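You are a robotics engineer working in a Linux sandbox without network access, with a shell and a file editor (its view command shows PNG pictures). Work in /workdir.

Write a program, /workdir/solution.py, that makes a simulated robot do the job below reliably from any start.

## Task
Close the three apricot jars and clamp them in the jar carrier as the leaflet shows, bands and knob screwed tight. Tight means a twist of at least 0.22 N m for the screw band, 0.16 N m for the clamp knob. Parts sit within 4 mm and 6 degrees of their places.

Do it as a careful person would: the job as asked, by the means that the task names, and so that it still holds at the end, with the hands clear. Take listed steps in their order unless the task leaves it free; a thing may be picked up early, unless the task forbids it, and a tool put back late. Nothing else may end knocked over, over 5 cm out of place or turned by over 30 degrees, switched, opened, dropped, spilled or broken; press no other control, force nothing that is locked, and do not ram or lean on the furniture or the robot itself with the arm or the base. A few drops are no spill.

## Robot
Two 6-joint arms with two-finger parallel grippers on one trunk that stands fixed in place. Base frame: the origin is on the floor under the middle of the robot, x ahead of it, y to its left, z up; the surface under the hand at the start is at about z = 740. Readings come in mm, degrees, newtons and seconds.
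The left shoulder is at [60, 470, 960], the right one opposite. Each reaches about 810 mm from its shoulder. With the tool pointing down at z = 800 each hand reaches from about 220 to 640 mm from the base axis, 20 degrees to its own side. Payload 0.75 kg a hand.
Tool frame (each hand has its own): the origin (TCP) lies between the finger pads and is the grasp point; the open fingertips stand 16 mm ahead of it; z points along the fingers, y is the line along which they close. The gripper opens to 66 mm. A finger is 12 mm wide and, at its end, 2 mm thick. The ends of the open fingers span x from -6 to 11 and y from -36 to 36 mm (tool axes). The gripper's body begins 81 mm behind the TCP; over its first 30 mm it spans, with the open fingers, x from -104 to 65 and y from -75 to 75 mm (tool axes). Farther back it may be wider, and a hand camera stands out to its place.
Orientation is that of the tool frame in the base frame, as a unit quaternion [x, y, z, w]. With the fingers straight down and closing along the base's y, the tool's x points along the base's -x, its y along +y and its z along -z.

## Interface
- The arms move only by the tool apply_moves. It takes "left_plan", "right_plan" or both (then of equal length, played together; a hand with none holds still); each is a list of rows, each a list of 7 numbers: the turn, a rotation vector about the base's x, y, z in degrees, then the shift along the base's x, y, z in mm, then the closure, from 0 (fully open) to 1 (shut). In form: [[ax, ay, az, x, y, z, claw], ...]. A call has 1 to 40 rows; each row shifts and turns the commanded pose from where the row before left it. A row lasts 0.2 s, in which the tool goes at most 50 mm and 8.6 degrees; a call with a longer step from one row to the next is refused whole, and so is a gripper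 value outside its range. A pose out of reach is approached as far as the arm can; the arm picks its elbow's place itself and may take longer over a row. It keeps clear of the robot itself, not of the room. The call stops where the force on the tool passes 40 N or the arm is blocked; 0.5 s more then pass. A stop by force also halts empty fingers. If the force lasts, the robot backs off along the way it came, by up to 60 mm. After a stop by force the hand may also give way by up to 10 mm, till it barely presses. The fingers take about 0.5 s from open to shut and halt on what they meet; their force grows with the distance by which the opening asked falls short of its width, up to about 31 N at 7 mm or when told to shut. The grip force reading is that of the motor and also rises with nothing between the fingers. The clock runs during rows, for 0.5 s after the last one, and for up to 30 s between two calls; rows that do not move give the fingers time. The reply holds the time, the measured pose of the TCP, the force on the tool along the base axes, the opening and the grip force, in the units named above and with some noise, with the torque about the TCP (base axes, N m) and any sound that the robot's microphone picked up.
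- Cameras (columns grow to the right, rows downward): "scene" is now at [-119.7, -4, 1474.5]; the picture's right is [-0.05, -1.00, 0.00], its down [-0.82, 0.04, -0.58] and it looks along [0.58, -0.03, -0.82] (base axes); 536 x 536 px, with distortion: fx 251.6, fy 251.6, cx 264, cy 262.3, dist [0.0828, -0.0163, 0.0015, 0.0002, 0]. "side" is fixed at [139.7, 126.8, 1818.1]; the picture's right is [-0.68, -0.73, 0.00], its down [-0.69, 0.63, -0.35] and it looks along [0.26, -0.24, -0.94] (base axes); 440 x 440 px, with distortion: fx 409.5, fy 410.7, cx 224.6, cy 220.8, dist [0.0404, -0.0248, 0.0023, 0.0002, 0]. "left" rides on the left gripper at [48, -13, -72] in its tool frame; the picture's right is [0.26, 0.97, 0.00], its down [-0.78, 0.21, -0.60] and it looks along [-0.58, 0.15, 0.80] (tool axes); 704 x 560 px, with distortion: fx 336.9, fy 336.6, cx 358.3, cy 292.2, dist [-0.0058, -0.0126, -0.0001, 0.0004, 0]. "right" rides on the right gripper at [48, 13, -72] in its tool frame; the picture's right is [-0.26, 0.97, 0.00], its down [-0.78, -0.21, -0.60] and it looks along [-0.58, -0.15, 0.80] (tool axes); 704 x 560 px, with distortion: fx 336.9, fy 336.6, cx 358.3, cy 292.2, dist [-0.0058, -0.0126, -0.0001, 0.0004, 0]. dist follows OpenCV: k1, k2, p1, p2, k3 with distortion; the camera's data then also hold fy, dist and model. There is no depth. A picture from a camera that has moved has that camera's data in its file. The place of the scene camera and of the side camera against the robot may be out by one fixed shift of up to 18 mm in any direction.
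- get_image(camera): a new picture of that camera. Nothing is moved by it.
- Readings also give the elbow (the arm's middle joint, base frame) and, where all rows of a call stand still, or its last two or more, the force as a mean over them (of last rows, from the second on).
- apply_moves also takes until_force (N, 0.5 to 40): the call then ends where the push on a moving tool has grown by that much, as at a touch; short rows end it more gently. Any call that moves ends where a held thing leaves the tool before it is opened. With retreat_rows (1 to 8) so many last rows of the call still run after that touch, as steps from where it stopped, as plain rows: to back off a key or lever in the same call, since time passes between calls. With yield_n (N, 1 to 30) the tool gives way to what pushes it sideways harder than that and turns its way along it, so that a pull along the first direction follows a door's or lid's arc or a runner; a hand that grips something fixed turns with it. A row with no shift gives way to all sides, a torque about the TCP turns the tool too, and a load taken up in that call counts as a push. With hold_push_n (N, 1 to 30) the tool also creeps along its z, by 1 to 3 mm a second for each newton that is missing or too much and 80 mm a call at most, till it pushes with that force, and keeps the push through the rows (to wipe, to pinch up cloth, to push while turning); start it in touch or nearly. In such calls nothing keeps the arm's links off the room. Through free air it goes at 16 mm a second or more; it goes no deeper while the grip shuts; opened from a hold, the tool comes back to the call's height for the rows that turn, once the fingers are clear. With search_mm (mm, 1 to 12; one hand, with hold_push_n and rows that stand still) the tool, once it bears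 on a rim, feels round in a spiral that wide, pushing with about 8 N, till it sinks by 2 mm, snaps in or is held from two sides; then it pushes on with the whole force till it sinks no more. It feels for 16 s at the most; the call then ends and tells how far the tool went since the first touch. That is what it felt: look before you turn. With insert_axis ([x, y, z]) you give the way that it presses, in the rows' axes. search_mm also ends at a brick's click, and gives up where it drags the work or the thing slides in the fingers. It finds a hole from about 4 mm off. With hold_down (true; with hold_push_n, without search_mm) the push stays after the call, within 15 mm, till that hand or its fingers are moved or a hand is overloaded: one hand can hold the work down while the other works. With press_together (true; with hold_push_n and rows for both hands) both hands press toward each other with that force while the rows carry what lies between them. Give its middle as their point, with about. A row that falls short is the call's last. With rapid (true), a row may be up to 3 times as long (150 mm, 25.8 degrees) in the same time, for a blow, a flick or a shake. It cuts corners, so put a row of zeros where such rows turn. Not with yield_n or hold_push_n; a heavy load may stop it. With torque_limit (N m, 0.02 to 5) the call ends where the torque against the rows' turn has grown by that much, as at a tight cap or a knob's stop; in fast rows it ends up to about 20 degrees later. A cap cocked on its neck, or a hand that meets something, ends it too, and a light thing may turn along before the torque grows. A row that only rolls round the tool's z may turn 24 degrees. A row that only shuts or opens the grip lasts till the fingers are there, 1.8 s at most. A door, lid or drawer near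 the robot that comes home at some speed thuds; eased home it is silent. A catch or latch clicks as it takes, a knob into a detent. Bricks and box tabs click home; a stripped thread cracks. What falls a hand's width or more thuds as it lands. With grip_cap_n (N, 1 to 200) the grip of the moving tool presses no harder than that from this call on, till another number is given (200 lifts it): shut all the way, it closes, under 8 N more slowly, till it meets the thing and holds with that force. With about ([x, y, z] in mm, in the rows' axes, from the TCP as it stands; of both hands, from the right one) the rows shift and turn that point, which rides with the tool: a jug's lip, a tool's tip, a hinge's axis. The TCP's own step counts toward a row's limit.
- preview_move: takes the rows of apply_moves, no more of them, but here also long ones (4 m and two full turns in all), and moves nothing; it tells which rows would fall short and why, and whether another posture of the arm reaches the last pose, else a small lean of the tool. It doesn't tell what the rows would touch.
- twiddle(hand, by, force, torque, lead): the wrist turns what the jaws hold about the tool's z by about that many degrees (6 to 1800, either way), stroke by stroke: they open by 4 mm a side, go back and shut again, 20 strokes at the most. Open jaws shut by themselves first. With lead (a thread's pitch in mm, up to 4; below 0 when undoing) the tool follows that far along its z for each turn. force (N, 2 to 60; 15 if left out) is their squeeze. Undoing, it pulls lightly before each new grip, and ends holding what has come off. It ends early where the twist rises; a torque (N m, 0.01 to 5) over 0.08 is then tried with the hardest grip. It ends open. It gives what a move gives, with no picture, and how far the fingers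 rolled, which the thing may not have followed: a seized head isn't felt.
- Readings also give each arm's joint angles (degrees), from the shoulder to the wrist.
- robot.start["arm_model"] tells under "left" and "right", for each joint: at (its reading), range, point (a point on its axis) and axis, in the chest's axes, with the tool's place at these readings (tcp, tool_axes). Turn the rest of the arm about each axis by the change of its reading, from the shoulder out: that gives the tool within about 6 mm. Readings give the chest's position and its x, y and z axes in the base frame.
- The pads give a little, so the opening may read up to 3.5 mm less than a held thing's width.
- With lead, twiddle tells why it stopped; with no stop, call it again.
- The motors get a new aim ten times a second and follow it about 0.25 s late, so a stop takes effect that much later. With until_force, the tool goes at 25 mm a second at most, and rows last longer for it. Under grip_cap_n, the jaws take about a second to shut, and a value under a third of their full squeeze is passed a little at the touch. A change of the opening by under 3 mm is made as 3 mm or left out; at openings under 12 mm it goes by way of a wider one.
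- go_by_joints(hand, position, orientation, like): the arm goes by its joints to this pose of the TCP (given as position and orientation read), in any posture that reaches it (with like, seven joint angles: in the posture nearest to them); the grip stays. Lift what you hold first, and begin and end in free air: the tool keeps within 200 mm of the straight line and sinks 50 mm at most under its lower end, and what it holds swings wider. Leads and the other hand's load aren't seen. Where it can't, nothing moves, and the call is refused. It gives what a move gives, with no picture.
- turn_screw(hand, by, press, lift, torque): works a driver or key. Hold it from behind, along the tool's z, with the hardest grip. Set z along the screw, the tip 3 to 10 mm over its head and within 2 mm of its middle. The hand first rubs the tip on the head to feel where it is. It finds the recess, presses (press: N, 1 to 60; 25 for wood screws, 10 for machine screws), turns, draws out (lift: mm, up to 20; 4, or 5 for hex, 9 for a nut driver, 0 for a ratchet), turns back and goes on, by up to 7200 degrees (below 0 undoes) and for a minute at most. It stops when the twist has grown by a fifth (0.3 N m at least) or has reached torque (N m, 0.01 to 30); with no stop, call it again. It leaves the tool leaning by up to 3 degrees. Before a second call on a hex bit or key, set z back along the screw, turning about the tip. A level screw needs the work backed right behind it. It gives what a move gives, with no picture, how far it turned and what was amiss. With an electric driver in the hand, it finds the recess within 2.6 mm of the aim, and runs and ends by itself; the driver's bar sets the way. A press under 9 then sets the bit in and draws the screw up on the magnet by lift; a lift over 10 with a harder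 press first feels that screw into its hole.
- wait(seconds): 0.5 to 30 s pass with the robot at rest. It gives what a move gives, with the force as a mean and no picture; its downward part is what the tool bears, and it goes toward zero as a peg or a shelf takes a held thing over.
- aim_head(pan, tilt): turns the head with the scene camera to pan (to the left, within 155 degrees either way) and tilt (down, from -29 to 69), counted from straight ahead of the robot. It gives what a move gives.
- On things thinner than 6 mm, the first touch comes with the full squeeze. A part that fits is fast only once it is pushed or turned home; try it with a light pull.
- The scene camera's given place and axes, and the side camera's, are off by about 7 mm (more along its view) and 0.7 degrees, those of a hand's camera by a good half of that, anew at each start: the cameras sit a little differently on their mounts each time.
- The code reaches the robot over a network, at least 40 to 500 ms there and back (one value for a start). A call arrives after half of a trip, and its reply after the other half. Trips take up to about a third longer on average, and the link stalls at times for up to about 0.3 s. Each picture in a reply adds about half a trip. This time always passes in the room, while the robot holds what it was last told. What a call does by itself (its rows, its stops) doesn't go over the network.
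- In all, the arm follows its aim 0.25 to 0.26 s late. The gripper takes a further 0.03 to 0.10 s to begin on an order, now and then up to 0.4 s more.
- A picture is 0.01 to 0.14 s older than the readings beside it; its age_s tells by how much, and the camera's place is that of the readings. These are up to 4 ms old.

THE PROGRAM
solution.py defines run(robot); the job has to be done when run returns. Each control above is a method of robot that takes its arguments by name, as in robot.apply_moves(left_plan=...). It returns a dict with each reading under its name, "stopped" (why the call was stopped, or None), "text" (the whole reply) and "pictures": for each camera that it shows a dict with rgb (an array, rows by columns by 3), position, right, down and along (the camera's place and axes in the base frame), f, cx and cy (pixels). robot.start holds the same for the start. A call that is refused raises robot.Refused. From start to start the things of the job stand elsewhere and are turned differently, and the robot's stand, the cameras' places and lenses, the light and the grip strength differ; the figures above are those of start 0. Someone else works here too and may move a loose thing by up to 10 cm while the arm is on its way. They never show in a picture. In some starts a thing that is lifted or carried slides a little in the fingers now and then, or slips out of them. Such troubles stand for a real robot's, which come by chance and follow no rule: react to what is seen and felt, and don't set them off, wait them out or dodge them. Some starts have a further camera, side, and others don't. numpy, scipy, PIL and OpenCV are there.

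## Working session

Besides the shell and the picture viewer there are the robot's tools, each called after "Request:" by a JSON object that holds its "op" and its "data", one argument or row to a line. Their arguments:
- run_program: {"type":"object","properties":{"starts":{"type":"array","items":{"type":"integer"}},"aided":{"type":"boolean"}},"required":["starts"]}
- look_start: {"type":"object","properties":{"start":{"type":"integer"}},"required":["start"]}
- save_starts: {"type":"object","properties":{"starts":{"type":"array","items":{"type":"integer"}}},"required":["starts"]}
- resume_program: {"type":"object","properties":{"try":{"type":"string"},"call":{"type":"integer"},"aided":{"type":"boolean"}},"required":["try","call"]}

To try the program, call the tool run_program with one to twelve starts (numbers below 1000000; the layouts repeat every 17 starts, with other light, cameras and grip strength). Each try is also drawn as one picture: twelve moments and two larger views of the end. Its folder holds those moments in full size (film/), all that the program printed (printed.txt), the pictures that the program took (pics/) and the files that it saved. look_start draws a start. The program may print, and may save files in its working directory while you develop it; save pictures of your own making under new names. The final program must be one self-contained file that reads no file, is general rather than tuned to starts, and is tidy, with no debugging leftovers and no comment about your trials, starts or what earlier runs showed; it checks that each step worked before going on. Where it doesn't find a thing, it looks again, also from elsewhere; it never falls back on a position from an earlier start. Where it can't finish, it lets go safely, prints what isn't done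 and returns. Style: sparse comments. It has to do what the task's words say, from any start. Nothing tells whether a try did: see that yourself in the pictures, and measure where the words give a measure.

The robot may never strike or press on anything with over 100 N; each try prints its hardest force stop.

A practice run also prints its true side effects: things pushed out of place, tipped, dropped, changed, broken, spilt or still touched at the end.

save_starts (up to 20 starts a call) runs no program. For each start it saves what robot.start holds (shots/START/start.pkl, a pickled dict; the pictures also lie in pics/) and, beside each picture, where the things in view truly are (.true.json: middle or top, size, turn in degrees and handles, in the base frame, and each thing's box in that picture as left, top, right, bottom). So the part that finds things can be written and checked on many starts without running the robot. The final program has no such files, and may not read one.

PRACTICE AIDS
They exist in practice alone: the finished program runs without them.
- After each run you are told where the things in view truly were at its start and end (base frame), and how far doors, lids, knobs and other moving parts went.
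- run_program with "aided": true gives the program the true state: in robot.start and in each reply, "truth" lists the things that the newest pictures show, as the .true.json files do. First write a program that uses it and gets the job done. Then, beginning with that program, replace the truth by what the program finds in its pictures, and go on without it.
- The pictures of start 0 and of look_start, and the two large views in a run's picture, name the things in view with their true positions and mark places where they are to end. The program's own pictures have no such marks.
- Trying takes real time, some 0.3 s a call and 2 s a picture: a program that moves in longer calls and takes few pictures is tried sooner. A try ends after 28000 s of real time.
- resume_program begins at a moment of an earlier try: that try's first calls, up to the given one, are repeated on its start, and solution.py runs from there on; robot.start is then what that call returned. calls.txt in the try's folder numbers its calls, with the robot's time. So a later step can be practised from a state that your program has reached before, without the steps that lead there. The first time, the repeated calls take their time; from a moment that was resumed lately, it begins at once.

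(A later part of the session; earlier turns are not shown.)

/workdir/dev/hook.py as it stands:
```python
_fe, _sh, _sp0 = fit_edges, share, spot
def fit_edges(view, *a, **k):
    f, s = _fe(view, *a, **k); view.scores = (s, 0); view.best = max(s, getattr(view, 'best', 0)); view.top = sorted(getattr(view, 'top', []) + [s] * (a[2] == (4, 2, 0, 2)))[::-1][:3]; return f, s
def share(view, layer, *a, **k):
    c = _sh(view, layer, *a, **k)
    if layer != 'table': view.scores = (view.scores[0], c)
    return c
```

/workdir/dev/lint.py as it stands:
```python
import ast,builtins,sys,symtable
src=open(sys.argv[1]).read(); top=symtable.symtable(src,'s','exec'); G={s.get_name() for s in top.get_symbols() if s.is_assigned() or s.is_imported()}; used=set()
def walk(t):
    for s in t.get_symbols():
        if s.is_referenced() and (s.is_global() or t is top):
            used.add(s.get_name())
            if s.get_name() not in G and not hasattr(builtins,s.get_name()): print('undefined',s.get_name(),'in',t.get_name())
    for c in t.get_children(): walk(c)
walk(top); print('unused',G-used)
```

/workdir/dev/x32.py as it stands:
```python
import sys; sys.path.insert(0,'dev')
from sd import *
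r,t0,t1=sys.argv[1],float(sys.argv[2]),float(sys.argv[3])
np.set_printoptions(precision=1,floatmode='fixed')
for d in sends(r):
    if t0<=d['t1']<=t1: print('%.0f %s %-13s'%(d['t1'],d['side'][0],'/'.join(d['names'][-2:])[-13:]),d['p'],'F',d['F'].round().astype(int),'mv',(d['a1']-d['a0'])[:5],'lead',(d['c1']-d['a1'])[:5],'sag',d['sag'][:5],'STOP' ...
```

View /workdir/tmp/m.png

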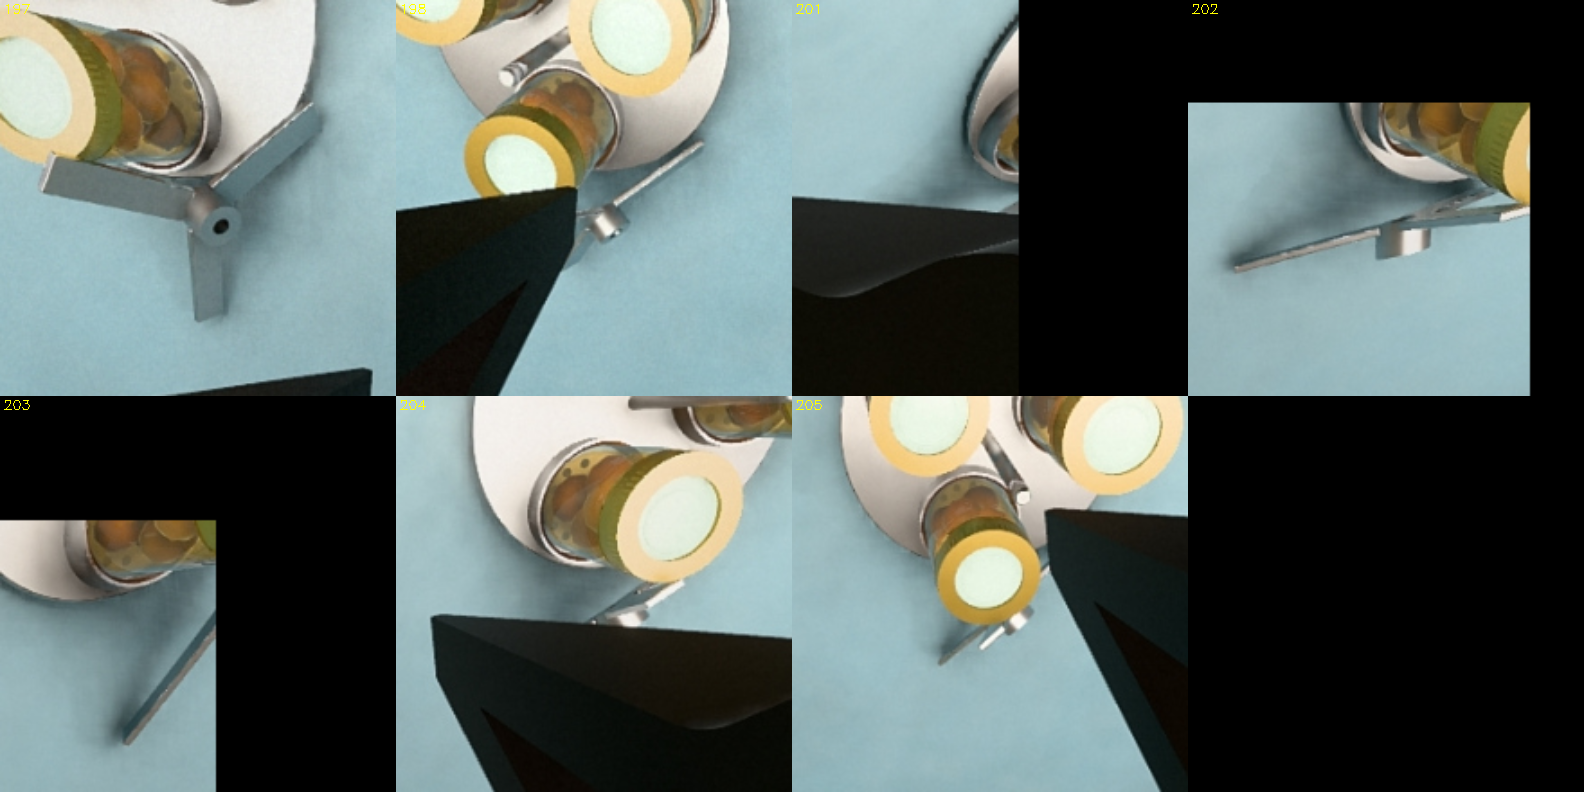

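```bash
cd /workdir; python dev/x32.py 060_start82 916 940; echo; python dev/x32.py 060_start92 640 661; echo; python dev/x32.py 060_start82 147 161; grep -c unsettled runs/060_*/out.txt | cut -d: -f2 | tr '\n' ' '
```

```text
918 r offer/move    [358.2  -1.5 872.5] F [ 3  3  4] mv [-0.1  1.4  4.6 -0.1 -6.1] lead [ 0.1 -0.3 -0.3 -0.0 -0.1] sag [-0.1  0.0 -0.2  0.0  0.1] 
921 r settle/move   [357.0  -0.4 871.3] F [ 9 14 -1] mv [-0.0 -0.6  1.3  0.6 -1.5] lead [ 0.1 -2.0 -0.3  0.1 -0.1] sag [-0.1  0.0 -0.2  0.0  0.1] 
922 r settle/nudge  [356.7  -1.0 867.3] F [ 3  6  3] mv [ 0.0  0.2  0.4 -0.1 -0.4] lead [ 0.2 -0.1 -1.1 -0.3  0.4] sag [-0.1  0.2 -0.2 -0.1  0.1] 
924 r settle/nudge  [357.4  -1.2 869.0] F [10 15 -2] mv [ 0.0 -0.2 -0.0 -0.2  0.0] lead [ 0.2 -2.1 -0.7 -0.1  0.1] sag [-0.0  0.2 -0.2 -0.1  0.1] 
926 r settle/nudge  [357.0  -1.2 869.2] F [ 3  4 -2] mv [-0.0 -0.0  0.1  0.1  0.0] lead [ 0.2 -1.1 -0.8  0.2  0.1] sag [-0.0  0.2 -0.2 -0.0  0.1] 
927 r settle/nudge  [356.8  -1.5 869.5] F [ -6 -11  -3] mv [-0.0 -0.0 -0.1  0.0  0.2] lead [ 0.3 -1.1 -0.7  0.1 -0.3] sag [ 0.0  0.2 -0.2 -0.0  0.1] 
929 r settle/nudge  [357.3  -0.5 868.3] F [  9  14   0] mv [ 0.0  0.0  0.2 -0.0 -0.6] lead [ 0.3 -1.2 -0.9 -0.0  0.2] sag [ 0.1  0.2 -0.2 -0.0  0.0] 
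930 r settle/nudge  [356.4  -1.0 866.3] F [ 8 12 -1] mv [ 0.0 -0.0  0.4  0.1 -0.3] lead [ 0.3 -1.1 -1.1 -0.1  0.7] sag [ 0.1  0.2 -0.2 -0.0  0.1] 
932 r settle/nudge  [355.5  -1.8 868.7] F [ 4  5 -4] mv [ 0.1 -0.5  0.4 -0.3  0.0] lead [ 0.2 -1.9 -1.1 -0.1  0.4] sag [ 0.1  0.2 -0.2 -0.0  0.2] 
934 r settle/nudge  [354.6  -2.3 865.0] F [ -9 -16  -1] mv [-0.1  0.6 -0.5  0.3  0.6] lead [-0.0  0.0 -2.0  0.0  0.8] sag [ 0.1  0.3 -0.2  0.0  0.2] 
935 r settle/nudge  [355.6  -1.0 868.2] F [ 5  6 -4] mv [ 0.0 -0.3 -0.2 -0.1 -0.2] lead [ 0.1 -2.1 -0.8 -0.2 -0.2] sag [ 0.1  0.3 -0.4 -0.0  0.3] 
937 r settle/nudge  [ 356.5    0.1  869.8] F [ -8 -12  -3] mv [ 0.0 -0.0 -0.3 -0.1 -0.0] lead [ 0.1 -1.1 -0.6 -0.2 -0.1] sag [ 0.1  0.3 -0.4 -0.0  0.2] 
939 r settle/nudge  [355.2  -2.0 863.8] F [ -9 -13   0] mv [-0.0  0.6  0.1  0.1  0.3] lead [ 0.1 -0.5 -1.0 -0.1  0.2] sag [ 0.1  0.3 -0.4 -0.0  0.2] 

640 r offer/move    [ 278.5   47.7  898.6] F [  4  10   4] mv [-0.1  0.1  6.0 -0.1 -6.1] lead [-0.4 -0.7 -0.4 -0.1 -0.1] sag [-0.1 -0.2  0.3  0.1 -0.4] 
642 r offer/move    [ 281.3   49.8  869.2] F [ 0 -2  3] mv [ 0.0  2.2  1.4 -0.5 -3.3] lead [ 0.0 -0.8  0.7 -0.2 -0.7] sag [-0.2 -0.3 -0.0  0.1 -0.2] 
643 r settle/move   [ 280.7   50.6  865.3] F [10 23 -2] mv [-0.1 -0.4  1.6  0.5 -1.9] lead [-0.4 -3.1  1.5  0.4 -1.1] sag [-0.1 -0.3  0.3  0.0 -0.4] 
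645 r settle/nudge  [ 280.6   48.7  863.3] F [ 1  2  4] mv [-0.1  0.1  0.2  0.2  0.2] lead [-0.3 -0.7  0.0  0.3 -0.1] sag [-0.2 -0.5  0.7  0.1 -0.7] 
646 r settle/nudge  [ 280.8   47.4  859.8] F [  8  20   0] mv [-0.0 -0.0  0.7 -0.1 -0.5] lead [-0.2 -1.9 -0.4 -0.0  0.3] sag [-0.2 -0.5  0.7  0.1 -0.6] 
648 r settle/nudge  [ 280.6   47.8  864.3] F [ 7 17 -3] mv [ 0.0 -0.7  0.5  0.1 -0.3] lead [-0.1 -2.5 -0.2  0.3 -0.1] sag [-0.2 -0.5  0.7  0.1 -0.4] 
649 r settle/nudge  [ 280.2   47.5  861.9] F [-4 -6  1] mv [ 0.0  0.0  0.5  0.0 -0.4] lead [-0.1 -0.6 -0.2  0.1 -0.2] sag [-0.2 -0.4  0.7  0.1 -0.4] 
651 r settle/nudge  [ 281.4   47.1  861.2] F [  4  12   0] mv [-0.2 -0.0  0.2  0.1 -0.2] lead [-0.0 -1.7  0.1  0.0 -0.4] sag [-0.2 -0.4  0.7  0.1 -0.3] 
652 r settle/nudge  [ 281.5   46.8  863.7] F [ 7 16 -3] mv [-0.0 -0.3  0.2 -0.0  0.0] lead [ 0.1 -2.6  0.1 -0.2 -0.5] sag [-0.2 -0.4  0.7  0.1 -0.3] 
654 r settle/nudge  [ 282.2   45.8  860.7] F [ 2  4 -2] mv [ 0.0 -0.1  0.7 -0.3 -0.7] lead [ 0.1 -1.6 -0.4  0.1  0.1] sag [-0.2 -0.3  0.7  0.1 -0.3] 
656 r settle/nudge  [ 279.6   45.7  861.3] F [ -8 -19  -1] mv [ 0.2  0.5 -1.1  0.2  1.5] lead [ 0.0 -0.5 -0.7  0.3 -0.1] sag [-0.1 -0.3  0.7  0.2 -0.2] 
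657 r settle/nudge  [ 279.9   47.4  864.0] F [10 24 -2] mv [-0.0 -0.5  0.4  0.2 -0.7] lead [-0.0 -2.3 -0.3 -0.1 -0.3] sag [-0.1 -0.3  0.6  0.2 -0.2] 
659 r settle/nudge  [ 279.3   44.7  858.2] F [ -6 -14   0] mv [ 0.0  0.1  0.9 -0.2 -0.4] lead [ 0.1 -0.5 -0.7 -0.1 -0.2] sag [-0.1 -0.2  0.6  0.2 -0.2] 
660 r settle/nudge  [ 280.8   46.9  858.5] F [ 5  9  2] mv [ 0.0  1.0 -2.0 -0.2  1.2] lead [ 0.1 -1.1 -0.1  0.1 -0.2] sag [-0.1 -0.2  0.6  0.1 -0.1] 

147 r grab/move     [ 498.6 -171.5  809.8] F [ 1  2  3] mv [ -0.1   8.1   8.7   0.2 -16.6] lead [-0.3 -0.2  0.1  0.5 -0.5] sag [ 0.0  0.2 -0.5  0.2  0.3] 
149 r seize/move    [ 497.6 -172.8  776.7] F [ 3  2  4] mv [-0.1  2.8  1.5  0.1 -4.4] lead [-0.4 -0.0 -0.2  0.5 -0.4] sag [-0.1  0.2 -0.1  0.2 -0.0] 
151 r settle/nudge  [ 498.6 -174.7  774.6] F [-6 -4  3] mv [-0.4  0.2  0.1  0.5 -0.2] lead [-0.1 -0.2 -0.7  0.1 -0.3] sag [-0.2  0.2 -0.1  0.3 -0.1] 
152 r seize/move    [ 498.7 -175.3  758.5] F [-6 -4  4] mv [-0.0  1.8 -0.0 -0.1 -1.6] lead [ 0.2 -0.3 -0.6 -0.2 -0.4] sag [-0.1  0.2 -0.1  0.2 -0.1] 
154 r settle/nudge  [ 499.7 -174.5  759.6] F [ 6  2 -6] mv [ 0.1 -0.1 -0.0 -0.3 -0.2] lead [ 0.2 -2.2 -0.5 -0.1 -0.3] sag [-0.0  0.1 -0.1  0.1 -0.2] 
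155 r settle/nudge  [ 498.9 -173.4  759.9] F [-5 -3 -1] mv [ 0.1 -0.0 -0.0  0.1  0.1] lead [ 0.1 -1.2 -0.6  0.2  0.1] sag [ 0.0  0.1 -0.1  0.1 -0.2] 
157 r seize/grip    [ 499.0 -172.5  760.4] F [ 5  3 -1] mv [ 0.0 -0.0 -0.1  0.2 -0.0] lead [ 0.1 -1.1 -0.5  0.0  0.1] sag [ 0.0  0.1 -0.1  0.1 -0.2] 
158 r seize/release [ 499.8 -171.9  761.7] F [-7 -6 -1] mv [ 0.0 -0.0 -0.3 -0.0  0.2] lead [ 0.0 -1.2 -0.3  0.1 -0.3] sag [ 0.0  0.1 -0.1  0.1 -0.2] 
160 r release/grip  [ 499.9 -171.8  761.9] F [ 0  0  0] mv [ 0.0 -0.0  0.0 -0.1 -0.0] lead [-0.0 -1.1 -0.3  0.1 -0.3] sag [ 0.0  0.1 -0.1  0.1 -0.2] 
161 r et_go/release [ 500.0 -171.7  762.0] F [-5 -4 -2] mv [-0.0 -0.0 -0.0  0.0 -0.0] lead [ 0.0 -1.2 -0.6  0.0 -0.1] sag [ 0.0  0.1 -0.1  0.1 -0.2] 
5 1 2 1 5 1 3 1 1 0 1 2 
```

```bash
cd /workdir; ls; ls src old runs | tail -80; cat dev/mk.sh; wc -l src/*.py
```

```text
dev
old
out.txt
pics
runs
shots
shots.pkl
solution.py
src
start0
tmp
050_start56
050_start58
051_start1064
051_start11073
051_start12189
051_start13296
051_start2201
051_start3307
051_start4410
051_start5520
051_start6631
051_start7745
051_start8852
051_start9967
052_start1064
052_start30
052_start32
052_start37
052_start41
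052_start7745
053_start51
053_start52
053_start57
053_start59
053_start60
053_start61
053_start62
053_start63
053_start64
053_start65
053_start66
053_start67
054_start52
055_start68
055_start69
055_start70
055_start71
055_start72
055_start73
055_start74
055_start75
055_start76
055_start77
055_start78
055_start79
056_start80
056_start81
056_start82
056_start83
056_start84
056_start85
056_start86
056_start87
056_start88
056_start89
056_start90
056_start91
057_start84
058_start84
059_start84
060_start100
060_start101
060_start82
060_start88
060_start92
060_start93
060_start94
060_start95
060_start96
060_start97
060_start98
060_start99

src:
a_geom.py
b_rig.py
c_dots.py
d_sight.py
e_plan.py
f_job.py
mk() { cat src/[a-f]_*.py "$@" > solution.py; }
res() { printf "\nRESUME = pickle.load(open('/workdir/runs/$1/state_$2.pkl', 'rb')); RESUME['call'] = $2; RESUME['count'] = ${3:-99}\n" >> solution.py; }
mkdev() { mk dev/log.py dev/hook.py dev/wrap.py; echo "CAP = ${1:-3200}" >> solution.py; python dev/lint.py solution.py; }
  203 src/a_geom.py
  264 src/b_rig.py
   75 src/c_dots.py
  409 src/d_sight.py
  120 src/e_plan.py
  529 src/f_job.py
 1600 total
```

```bash
cd /workdir; cp -r src old/src_060; cat src/a_geom.py src/b_rig.py
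```

```text
"""Closes three jars and clamps them in their carrier.

The hand cameras find the parts by their colours and outlines, and the dots in the carrier's wells calibrate the arms.
The carrier is brought between the arms and filled in the leaflet's order; one hand holds a jar while the other screws.
"""
from collections import namedtuple
from functools import lru_cache

import cv2
import numpy as np
from scipy import ndimage
from scipy.optimize import least_squares
from scipy.spatial import cKDTree
from scipy.spatial.transform import Rotation

HANDS = ('left', 'right')
UP = np.array([0., 0., 1.])
TABLE = 740.

# In mm. grip is the TCP's height over the foot; bodies are upright cylinders (radius, height).
Shape = namedtuple('Shape', 'count radius height grip width opening bodies')
SHAPES = {
    'carrier': Shape(1, 88, 132, 120, 7.5, 28, [(88, 24), (5, 132)]),
    'jar': Shape(3, 28, 90, 66, 54.7, 66, [(28, 90)]),
    'fallen jar': Shape(3, 50, 56, 33, 54.7, 66, [(54, 56)]),
    'lid': Shape(3, 22.5, 13, 20, 43.9, 62, [(23, 13)]),
    'band': Shape(3, 27, 20, 20, 52.4, 66, [(27, 20)]),
    'star': Shape(1, 80, 16, 21, 22.3, 42, [(80, 3), (12, 16)]),
    'knob': Shape(1, 18, 28, 26, 34.3, 54, [(18, 28)]),
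}
SEAT = {'jar': 8, 'lid': 92, 'band': 88, 'star': 108, 'knob': 124.5}    # the foot's height in the full carrier
HEAVY = {'carrier': 530, 'jar': 570, 'fallen jar': 570}    # how far an arm is best stretched with them
WELL_OFFSET = 52.
Thing = namedtuple('Thing', 'kind frame')


def turn(vector):
    return Rotation.from_rotvec(vector, degrees=True).as_matrix()


def turn_of(matrix):
    return Rotation.from_matrix(matrix).as_rotvec(degrees=True)


def pose(rotation=np.eye(3), place=(0, 0, 0)):
    result = np.eye(4)
    result[:3, :3], result[:3, 3] = rotation, place
    return result


def shifted(frame, by):
    return pose(frame[:3, :3], frame[:3, 3] + by)


def raised(frame, height):
    return shifted(frame, UP * max(height - frame[2, 3], 0))


def difference(frame, other):
    return np.r_[(frame - other)[:3, 3], turn_of(frame[:3, :3] @ other[:3, :3].T)]


def apply(frame, points):
    return np.asarray(points, float) @ frame[:3, :3].T + frame[:3, 3]


def heading(angle):
    angle = np.radians(angle)
    return np.stack([np.cos(angle), np.sin(angle), 0 * angle], -1)


def box(*spans, step=6):
    grids = [np.linspace(low, high, int(np.ceil((high - low) / step)) + 1) for low, high in spans]
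    return np.stack(np.meshgrid(*grids), -1).reshape(-1, 3)


def bearing(vector):
    return np.degrees(np.arctan2(vector[1], vector[0]))


def wrap(angle, period=360.):
    return (angle + period / 2) % period - period / 2


def flat(vector):
    return np.linalg.norm(np.asarray(vector)[..., :2], axis=-1)


def upright(place, yaw=0.):
    return pose(turn(UP * yaw), place)


def yaw_of(frame):
    return bearing(frame[:3, 0])


def on_table(frame):
    return upright([*frame[:2, 3], TABLE], yaw_of(frame))


def tilt_of(frame):
    return np.degrees(np.arccos(min(frame[2, 2], 1)))


def gap(frame, other):
    return flat((frame - other)[:3, 3])


def downward(yaw, lean=0.):
    """Tool axes with the camera looking toward yaw and the fingers leaning that way."""
    return turn(UP * yaw) @ turn([0, 180 - lean, 0])


def carry_height(kind=None):
    return TABLE + {'carrier': 235, 'jar': 218}.get(kind, 190)


class Arm:
    """An arm's kinematics, with joint angles counted about +z and +y, and its calibrated errors."""

    def __init__(self, start, side):
        model = start['arm_model'][side]
        self.joints = [j for j, axis in enumerate(model['axis']) if any(axis)]
        at, limits, points, axes = (np.array(model[key], float)[self.joints]
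                                    for key in ('at', 'range', 'point', 'axis'))
        self.signs = np.where([1, 0, 0, 1, 0, 1], np.sign(axes[0, 2]), 1)
        self.low, self.high = limits.T + np.outer([1, -1], [7, 1, 5, 7, 3, 7])
        self.shoulder = points[1] + start['chest position']
        upper = points[2] - points[1]
        self.kink = bearing([upper[2], upper @ heading(at[0] * self.signs[0])]) - at[1]
        self.upper, self.fore, self.hand = map(np.linalg.norm, (upper, points[4] - points[2], model['tcp'] - points[4]))
        read = pose(Rotation.from_quat(start[side + '_orientation']).as_matrix(), start[side + '_position'])
        self.mount = np.linalg.inv(read) @ camera_pose(start['pictures'][side])
        self.error = np.zeros(12)

    def tool(self, angles):
        swing, lift, bend = angles[:3]
        forearm = Rotation.from_euler('ZY', [swing, lift + bend], degrees=True)
        axes = (forearm * Rotation.from_euler('ZYZ', angles[3:], degrees=True)).as_matrix()
        slope = np.radians(lift + self.kink)
        elbow = self.shoulder + self.upper * (np.sin(slope) * heading(swing) + np.cos(slope) * UP)
        return pose(axes, elbow + self.fore * forearm.apply(UP) + self.hand * axes[:, 2])

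    def jacobian(self, angles):
        """The tool's shift and turn for a degree of each joint."""
        tool = self.tool(angles)
        return np.array([difference(self.tool(angles + nudge), tool) for nudge in .01 * np.eye(6)]).T / .01

    def stretch(self, goal):
        return np.linalg.norm(goal[:3, 3] - self.hand * goal[:3, 2] - self.shoulder)

    def solve(self, goal, like=np.zeros(6)):
        wrist, span = goal[:3, 3] - self.hand * goal[:3, 2] - self.shoulder, self.stretch(goal)
        swing, slope = bearing(wrist), bearing([wrist[2], flat(wrist)])
        above, below = (np.degrees(np.arccos(np.clip((near ** 2 + span ** 2 - far ** 2) / (2 * near * span), -1, 1)))
                        for near, far in ((self.upper, self.fore), (self.fore, self.upper)))
        local = Rotation.from_euler('ZY', [swing, slope + below], degrees=True).as_matrix().T @ goal[:3, :3]
        twist = like[3] + wrap(bearing(local[:, 2]) - like[3], 180)
        local = turn(-UP * twist) @ local
        return np.array([swing, slope - above - self.kink, above + below + self.kink, twist,
                         bearing([local[2, 2], local[0, 2]]), bearing([local[1, 1], local[1, 0]])])

    def reaches(self, goal, like=np.zeros(6), limit=590):
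        angles = self.solve(goal, like)
        return self.stretch(goal) < limit and np.all((self.low < angles) & (angles < self.high))

    def camera(self, angles, read, error=None):
        """The true pose of the hand's camera, from the pose that is read."""
        error = self.error if error is None else error
        bend = self.tool(angles + error[:6]) @ np.linalg.inv(self.tool(angles))
        return bend @ read @ pose(turn(error[6:9]), error[9:])


def camera_pose(picture):
    axes = np.array([picture['right'], picture['down'], picture['along']], float).T
    return pose(Rotation.from_matrix(axes).as_matrix(), picture['position'])


class View:
    """A picture with its lens and the pose of its camera."""

    def __init__(self, picture):
        self.rgb = np.asarray(picture['rgb'])
        self.read = self.pose = camera_pose(picture)
        self.lens = np.array([[picture['f'], 0, picture['cx']],
                              [0, picture.get('fy', picture['f']), picture['cy']], [0, 0, 1.]])
        self.dist = np.array(picture.get('dist', np.zeros(5)), float)

    def project(self, points, frame=None):
        frame = self.pose if frame is None else frame
        local = (np.asarray(points, float) - frame[:3, 3]) @ frame[:3, :3]
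        x, y = np.moveaxis(np.clip(local[..., :2] / np.maximum(local[..., 2:], 1), -1.6, 1.6), -1, 0)
        k1, k2, p1, p2, k3 = self.dist
        r = x * x + y * y
        gain = 1 + r * (k1 + r * (k2 + r * k3))
        bent = np.stack([x * gain + 2 * p1 * x * y + p2 * (r + 2 * x * x),
                         y * gain + 2 * p2 * x * y + p1 * (r + 2 * y * y)], -1)
        return bent * np.diag(self.lens)[:2] + self.lens[:2, 2]

    def on_plane(self, pixels, z):
        rays = cv2.undistortPoints(np.asarray(pixels, float).reshape(-1, 1, 2), self.lens, self.dist)[:, 0]
        rays = np.c_[rays, np.ones(len(rays))] @ self.pose[:3, :3].T
        return self.pose[:3, 3] + rays * ((z - self.pose[2, 3]) / np.minimum(rays[:, 2:], -1e-3))


STIFFNESS = np.array([.75, 4.6, 4., 1.36, .65, .18])    # N m a degree
ROLL = np.eye(6)[5]
EMPTY = 3    # shut fingers that are less far apart hold nothing


class Trouble(Exception):
    """A step did not work."""


class Stopped(Trouble):
    """A move ended early."""


class Link:
    """The robot and its newest readings."""

    def __init__(self, robot):
        self.robot, self.state = robot, robot.start

    def call(self, name, **arguments):
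        try:
            self.state = getattr(self.robot, name)(**arguments)
        except self.robot.Refused as refusal:
            raise Trouble(f'{name} was refused: {refusal}') from None
        return self.state

    def look(self, camera):
        return View(self.robot.get_image(camera=camera)['pictures'][camera])


class Hand:
    """An arm that is moved and read in true coordinates.

    Its soft joints come to rest short of their command, by an amount that depends on the way
    they last turned. The command is tracked here and leads each joint by that amount.
    """

    def __init__(self, link, side):
        self.link, self.side = link, side
        self.arm = Arm(link.state, side)
        self.claw = 0.
        self.command = self.angles
        self.sag = np.zeros(6)
        self.load = None    # the thing held, with its frame in the tool's
        self.parked, self.unsure = False, False

    def reading(self, name):
        return np.array(self.link.state[f'{self.side}_{name}'])

    @property
    def angles(self):
        read = pose(Rotation.from_quat(self.reading('orientation')).as_matrix(), self.reading('position'))
        angles = self.reading('joint angles')[self.arm.joints] * self.arm.signs
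        weighted = np.r_[self.arm.jacobian(angles), np.eye(6)]
        miss = np.r_[difference(read, self.arm.tool(angles)), np.zeros(6)]
        return angles + np.linalg.lstsq(weighted, miss, rcond=None)[0]

    @property
    def tool(self):
        return self.arm.tool(self.angles + self.arm.error[:6])

    @property
    def width(self):
        return float(self.reading('gripper_width'))

    @property
    def twist(self):
        return -float(self.reading('moment') @ self.tool[:3, 2])

    @property
    def cruise(self):
        """The height at which the hand and its load pass over everything."""
        if not self.load:
            return carry_height()
        kind, grip = self.load
        return carry_height(kind) + max(-self.tool[2, :3] @ grip[:3, 3] - SHAPES[kind].grip, 0)

    @property
    def speed(self):
        return 35. if not self.load else 15. if self.load.kind == 'carrier' else 25.

    def look(self):
        view, arm = self.link.look(self.side), self.arm
        view.side, view.width = self.side, self.width
        view.angles = self.reading('joint angles')[arm.joints] * arm.signs
        return self.placed(view)

    def placed(self, view):
        """The view with the true poses of its camera and the tool."""
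        arm = self.arm
        view.pose = arm.camera(view.angles, view.read)
        view.tool = view.pose @ np.linalg.inv(arm.mount @ pose(turn(arm.error[6:9]), arm.error[9:]))
        return view

    def lag(self, angles, way):
        """How far the command leads joints that turn down (-1), stand (0) or turn up (1)."""
        lever = np.sin(np.radians([angles[1] + self.arm.kink, angles[1] + angles[2]])) @ [.76, .52]
        middle = np.array([0, -.1 - 1.08 * lever, -.47, 0, 0, 0]) + self.sag
        return middle + way * np.array([.12, .1 + .78 * lever, .39, .18, .17, .19])

    def learn(self, rates, wanted):
        self.sag = np.clip(self.sag + rates * np.clip(wanted - self.angles, -.8, .8), -1.2, 1.2)

    def send(self, commands, rest=1, **options):
        rows, last = [], self.arm.tool(self.command)
        for command in commands:
            aim = self.arm.tool(command)
            step = np.r_[turn_of(aim[:3, :3] @ last[:3, :3].T), (aim - last)[:3, 3]]
            count = int(max(np.linalg.norm(step[:3]) / 8.4, np.linalg.norm(step[3:]) / 48)) + 1
            rows += [[*map(float, step / count), self.claw]] * count
            last, self.command = aim, command
        rows += [[0.] * 6 + [self.claw]] * rest
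        self.parked = False
        for first in range(0, len(rows), 40):
            reply = self.link.call('apply_moves', **{self.side + '_plan': rows[first:first + 40]}, **options)
            if reply['stopped'] or 'out of reach' in reply['text']:
                self.command = self.angles + self.lag(self.angles, 0) + ROLL * self.twist / STIFFNESS
                self.unsure = True
                if not reply['stopped']:
                    return
                raise Stopped(f'the {self.side} arm was {reply["stopped"].split(";")[0]}')

    def path(self, start, goal, speed):
        """True joint angles along an arc about the shoulder, with a gentle start and end."""
        arm = self.arm
        end = arm.solve(goal, start)
        ends = np.array([arm.tool(start)[:3, 3], goal[:3, 3]]) - arm.shoulder
        polar = np.c_[bearing(ends.T), flat(ends), ends[:, 2]]
        count = int(max(np.linalg.norm(ends[1] - ends[0]) / speed, np.abs(end - start).max() / 6)) + 1
        singular = start[4] * end[4] < 0 or min(abs(start[4]), abs(end[4])) < 12    # the wrist is about straight
        for part in np.arange(1, count + 1) / count:
            part = (part + part * part * (3 - 2 * part)) / 2
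            like, (azimuth, radius, height) = start + part * (end - start), polar[0] + part * (polar[1] - polar[0])
            between = pose(arm.tool(like)[:3, :3], arm.shoulder + radius * heading(azimuth) + height * UP)
            yield like if singular or arm.stretch(between) > 597 else arm.solve(between, like)

    def move(self, *goals, speed=35., free=True):
        offsets, commands, way = self.arm.error[:6], [], np.zeros(6)
        last = self.angles + offsets
        for goal in goals:
            if not self.arm.reaches(goal, last, 599):
                raise Trouble(f'the {self.side} arm does not reach {goal[:3, 3].round()}')
            for angles in self.path(last, goal, speed):
                way = np.where(np.abs(angles - last) > .03, np.sign(angles - last), way)
                commands.append(angles - offsets + self.lag(angles, way))
                last = angles
        self.send(commands)
        if free:
            self.learn(.5 * np.abs(way), last - offsets)

    def nudge(self, goal, free=True):
        """A small step; shoulder and elbow, which stick, are left standing where the other joints will do."""
        start = self.angles
        angles = start + self.arm.error[:6]
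        weights = np.array([1, 1, .5, 1.2, 1.2, .5])
        jacobian = weights[:, None] * self.arm.jacobian(angles)
        miss, options = weights * difference(goal, self.arm.tool(angles)), []
        for shoulder, elbow in ((0, 0), (1, 0), (1, 1)):
            step = np.linalg.lstsq(jacobian * [1, shoulder, elbow, 1, 1, 1], miss, rcond=.015)[0]
            options.append((np.sum((jacobian @ step - miss) ** 2) + .3 * shoulder + .5 * elbow, list(step)))
        step = np.array(min(options)[1])
        way = np.sign(step) * (np.abs(step) > .03)
        self.send([start + part * step + self.lag(angles, way) for part in (.1, .4, .7, 1)])
        if free:
            self.learn(.25 * np.abs(way), start + step)

    def miss(self, goal):
        return difference(goal, self.tool)

    def settle(self, goal, side=.5, height=1.5, angle=.7):
        for count in range(12):
            miss = self.miss(goal)
            if flat(miss) < side and abs(miss[2]) < height and np.linalg.norm(miss[3:]) < angle:
                return
            if np.abs(miss).max() < 6:
                self.nudge(goal)
            elif count < 4:
                self.move(goal, speed=12.)
        if np.abs(self.miss(goal)).max() > 4:
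            raise Trouble(f'the {self.side} hand does not get to its place')

    def lower(self, goal):
        """Small steps down until the goal or a touch; tells how high above the goal it ended."""
        stalls = 0
        while stalls < 2 and (height := -self.miss(goal)[2]) > .7:
            try:
                self.nudge(shifted(goal, UP * (max(height - 3.5, -1) - 2.5 * stalls)), free=False)
            except Stopped:
                if self.width < EMPTY:
                    raise
            stalls = stalls + 1 if height + self.miss(goal)[2] < .7 else 0
        return -self.miss(goal)[2]

    def wiggle(self):
        start = self.bearing_down(4)
        self.send([start + ROLL * angle for angle in (0, 6, 0, -6, 0)])

    def highest(self, goal, height):
        """The goal raised to the height, or as near to it as the arm reaches."""
        while height > goal[2, 3] and not self.arm.reaches(raised(goal, height), self.angles, 596):
            height -= 3
        return raised(goal, height)

    def over(self, goal):
        return self.highest(goal, self.cruise)

    def rise(self):
        if self.tool[2, 3] < self.cruise - 15:
            first = self.highest(self.tool, min(self.tool[2, 3] + 25, self.cruise))
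            self.move(first, self.over(self.tool), speed=self.speed * .7)
        if self.unsure:
            self.jump(shifted(self.tool, 3 * UP), self.angles)

    def travel(self, goal):
        """Up, across and down to the goal."""
        self.rise()
        self.move(self.over(goal), goal, speed=self.speed)

    def park(self):
        if not self.parked:
            self.rise()
            self.jump(pose(downward(0), [290, .92 * self.arm.shoulder[1], TABLE + 270]))
            self.parked = True

    def jump(self, goal, like=np.zeros(6), halvings=2):
        """Goes by the joints, which also tells what the command is."""
        angles = self.arm.solve(goal, like) - self.arm.error[:6]
        self.sag[:] = 0
        command = angles + self.lag(angles, np.sign(angles - self.angles) * (np.abs(angles - self.angles) > .1))
        aim = self.arm.tool(command)
        try:
            self.link.call('go_by_joints', hand=self.side, position=aim[:3, 3].tolist(),
                           orientation=Rotation.from_matrix(aim[:3, :3]).as_quat().tolist(),
                           like=np.insert(command * self.arm.signs, 2, 0).tolist())
        except Trouble:
            if not halvings:
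                raise
            halfway = (self.angles + angles) / 2
            self.jump(raised(self.arm.tool(halfway), max(goal[2, 3], self.tool[2, 3])), halfway, halvings - 1)
            return self.jump(goal, like, halvings - 1)
        self.command, self.parked, self.unsure = command, False, False

    def bearing_down(self, force):
        """The command that holds the arm where it is and pushes straight down."""
        angles = self.angles
        torques = -force * np.degrees(self.arm.jacobian(angles)[2]) / 1000
        return angles + torques / STIFFNESS + self.lag(angles, np.sign(torques) * (np.abs(torques) > .1))

    def roll(self, angle, start, step=8., **options):
        count = int(abs(angle) / step) + 1
        self.send([start + ROLL * angle * (k + 1) / count for k in range(count)], **options)

    def grip(self, opening=0.):
        self.claw = float(np.clip(1 - opening / 66, 0, 1))
        self.send([], rest=4)
        return self.width

    def release(self, opening):
        """Takes the strain off the arm, so that it does not spring away, and opens."""
        self.send([self.bearing_down(0)])
        self.load = None
        self.grip(opening)
```

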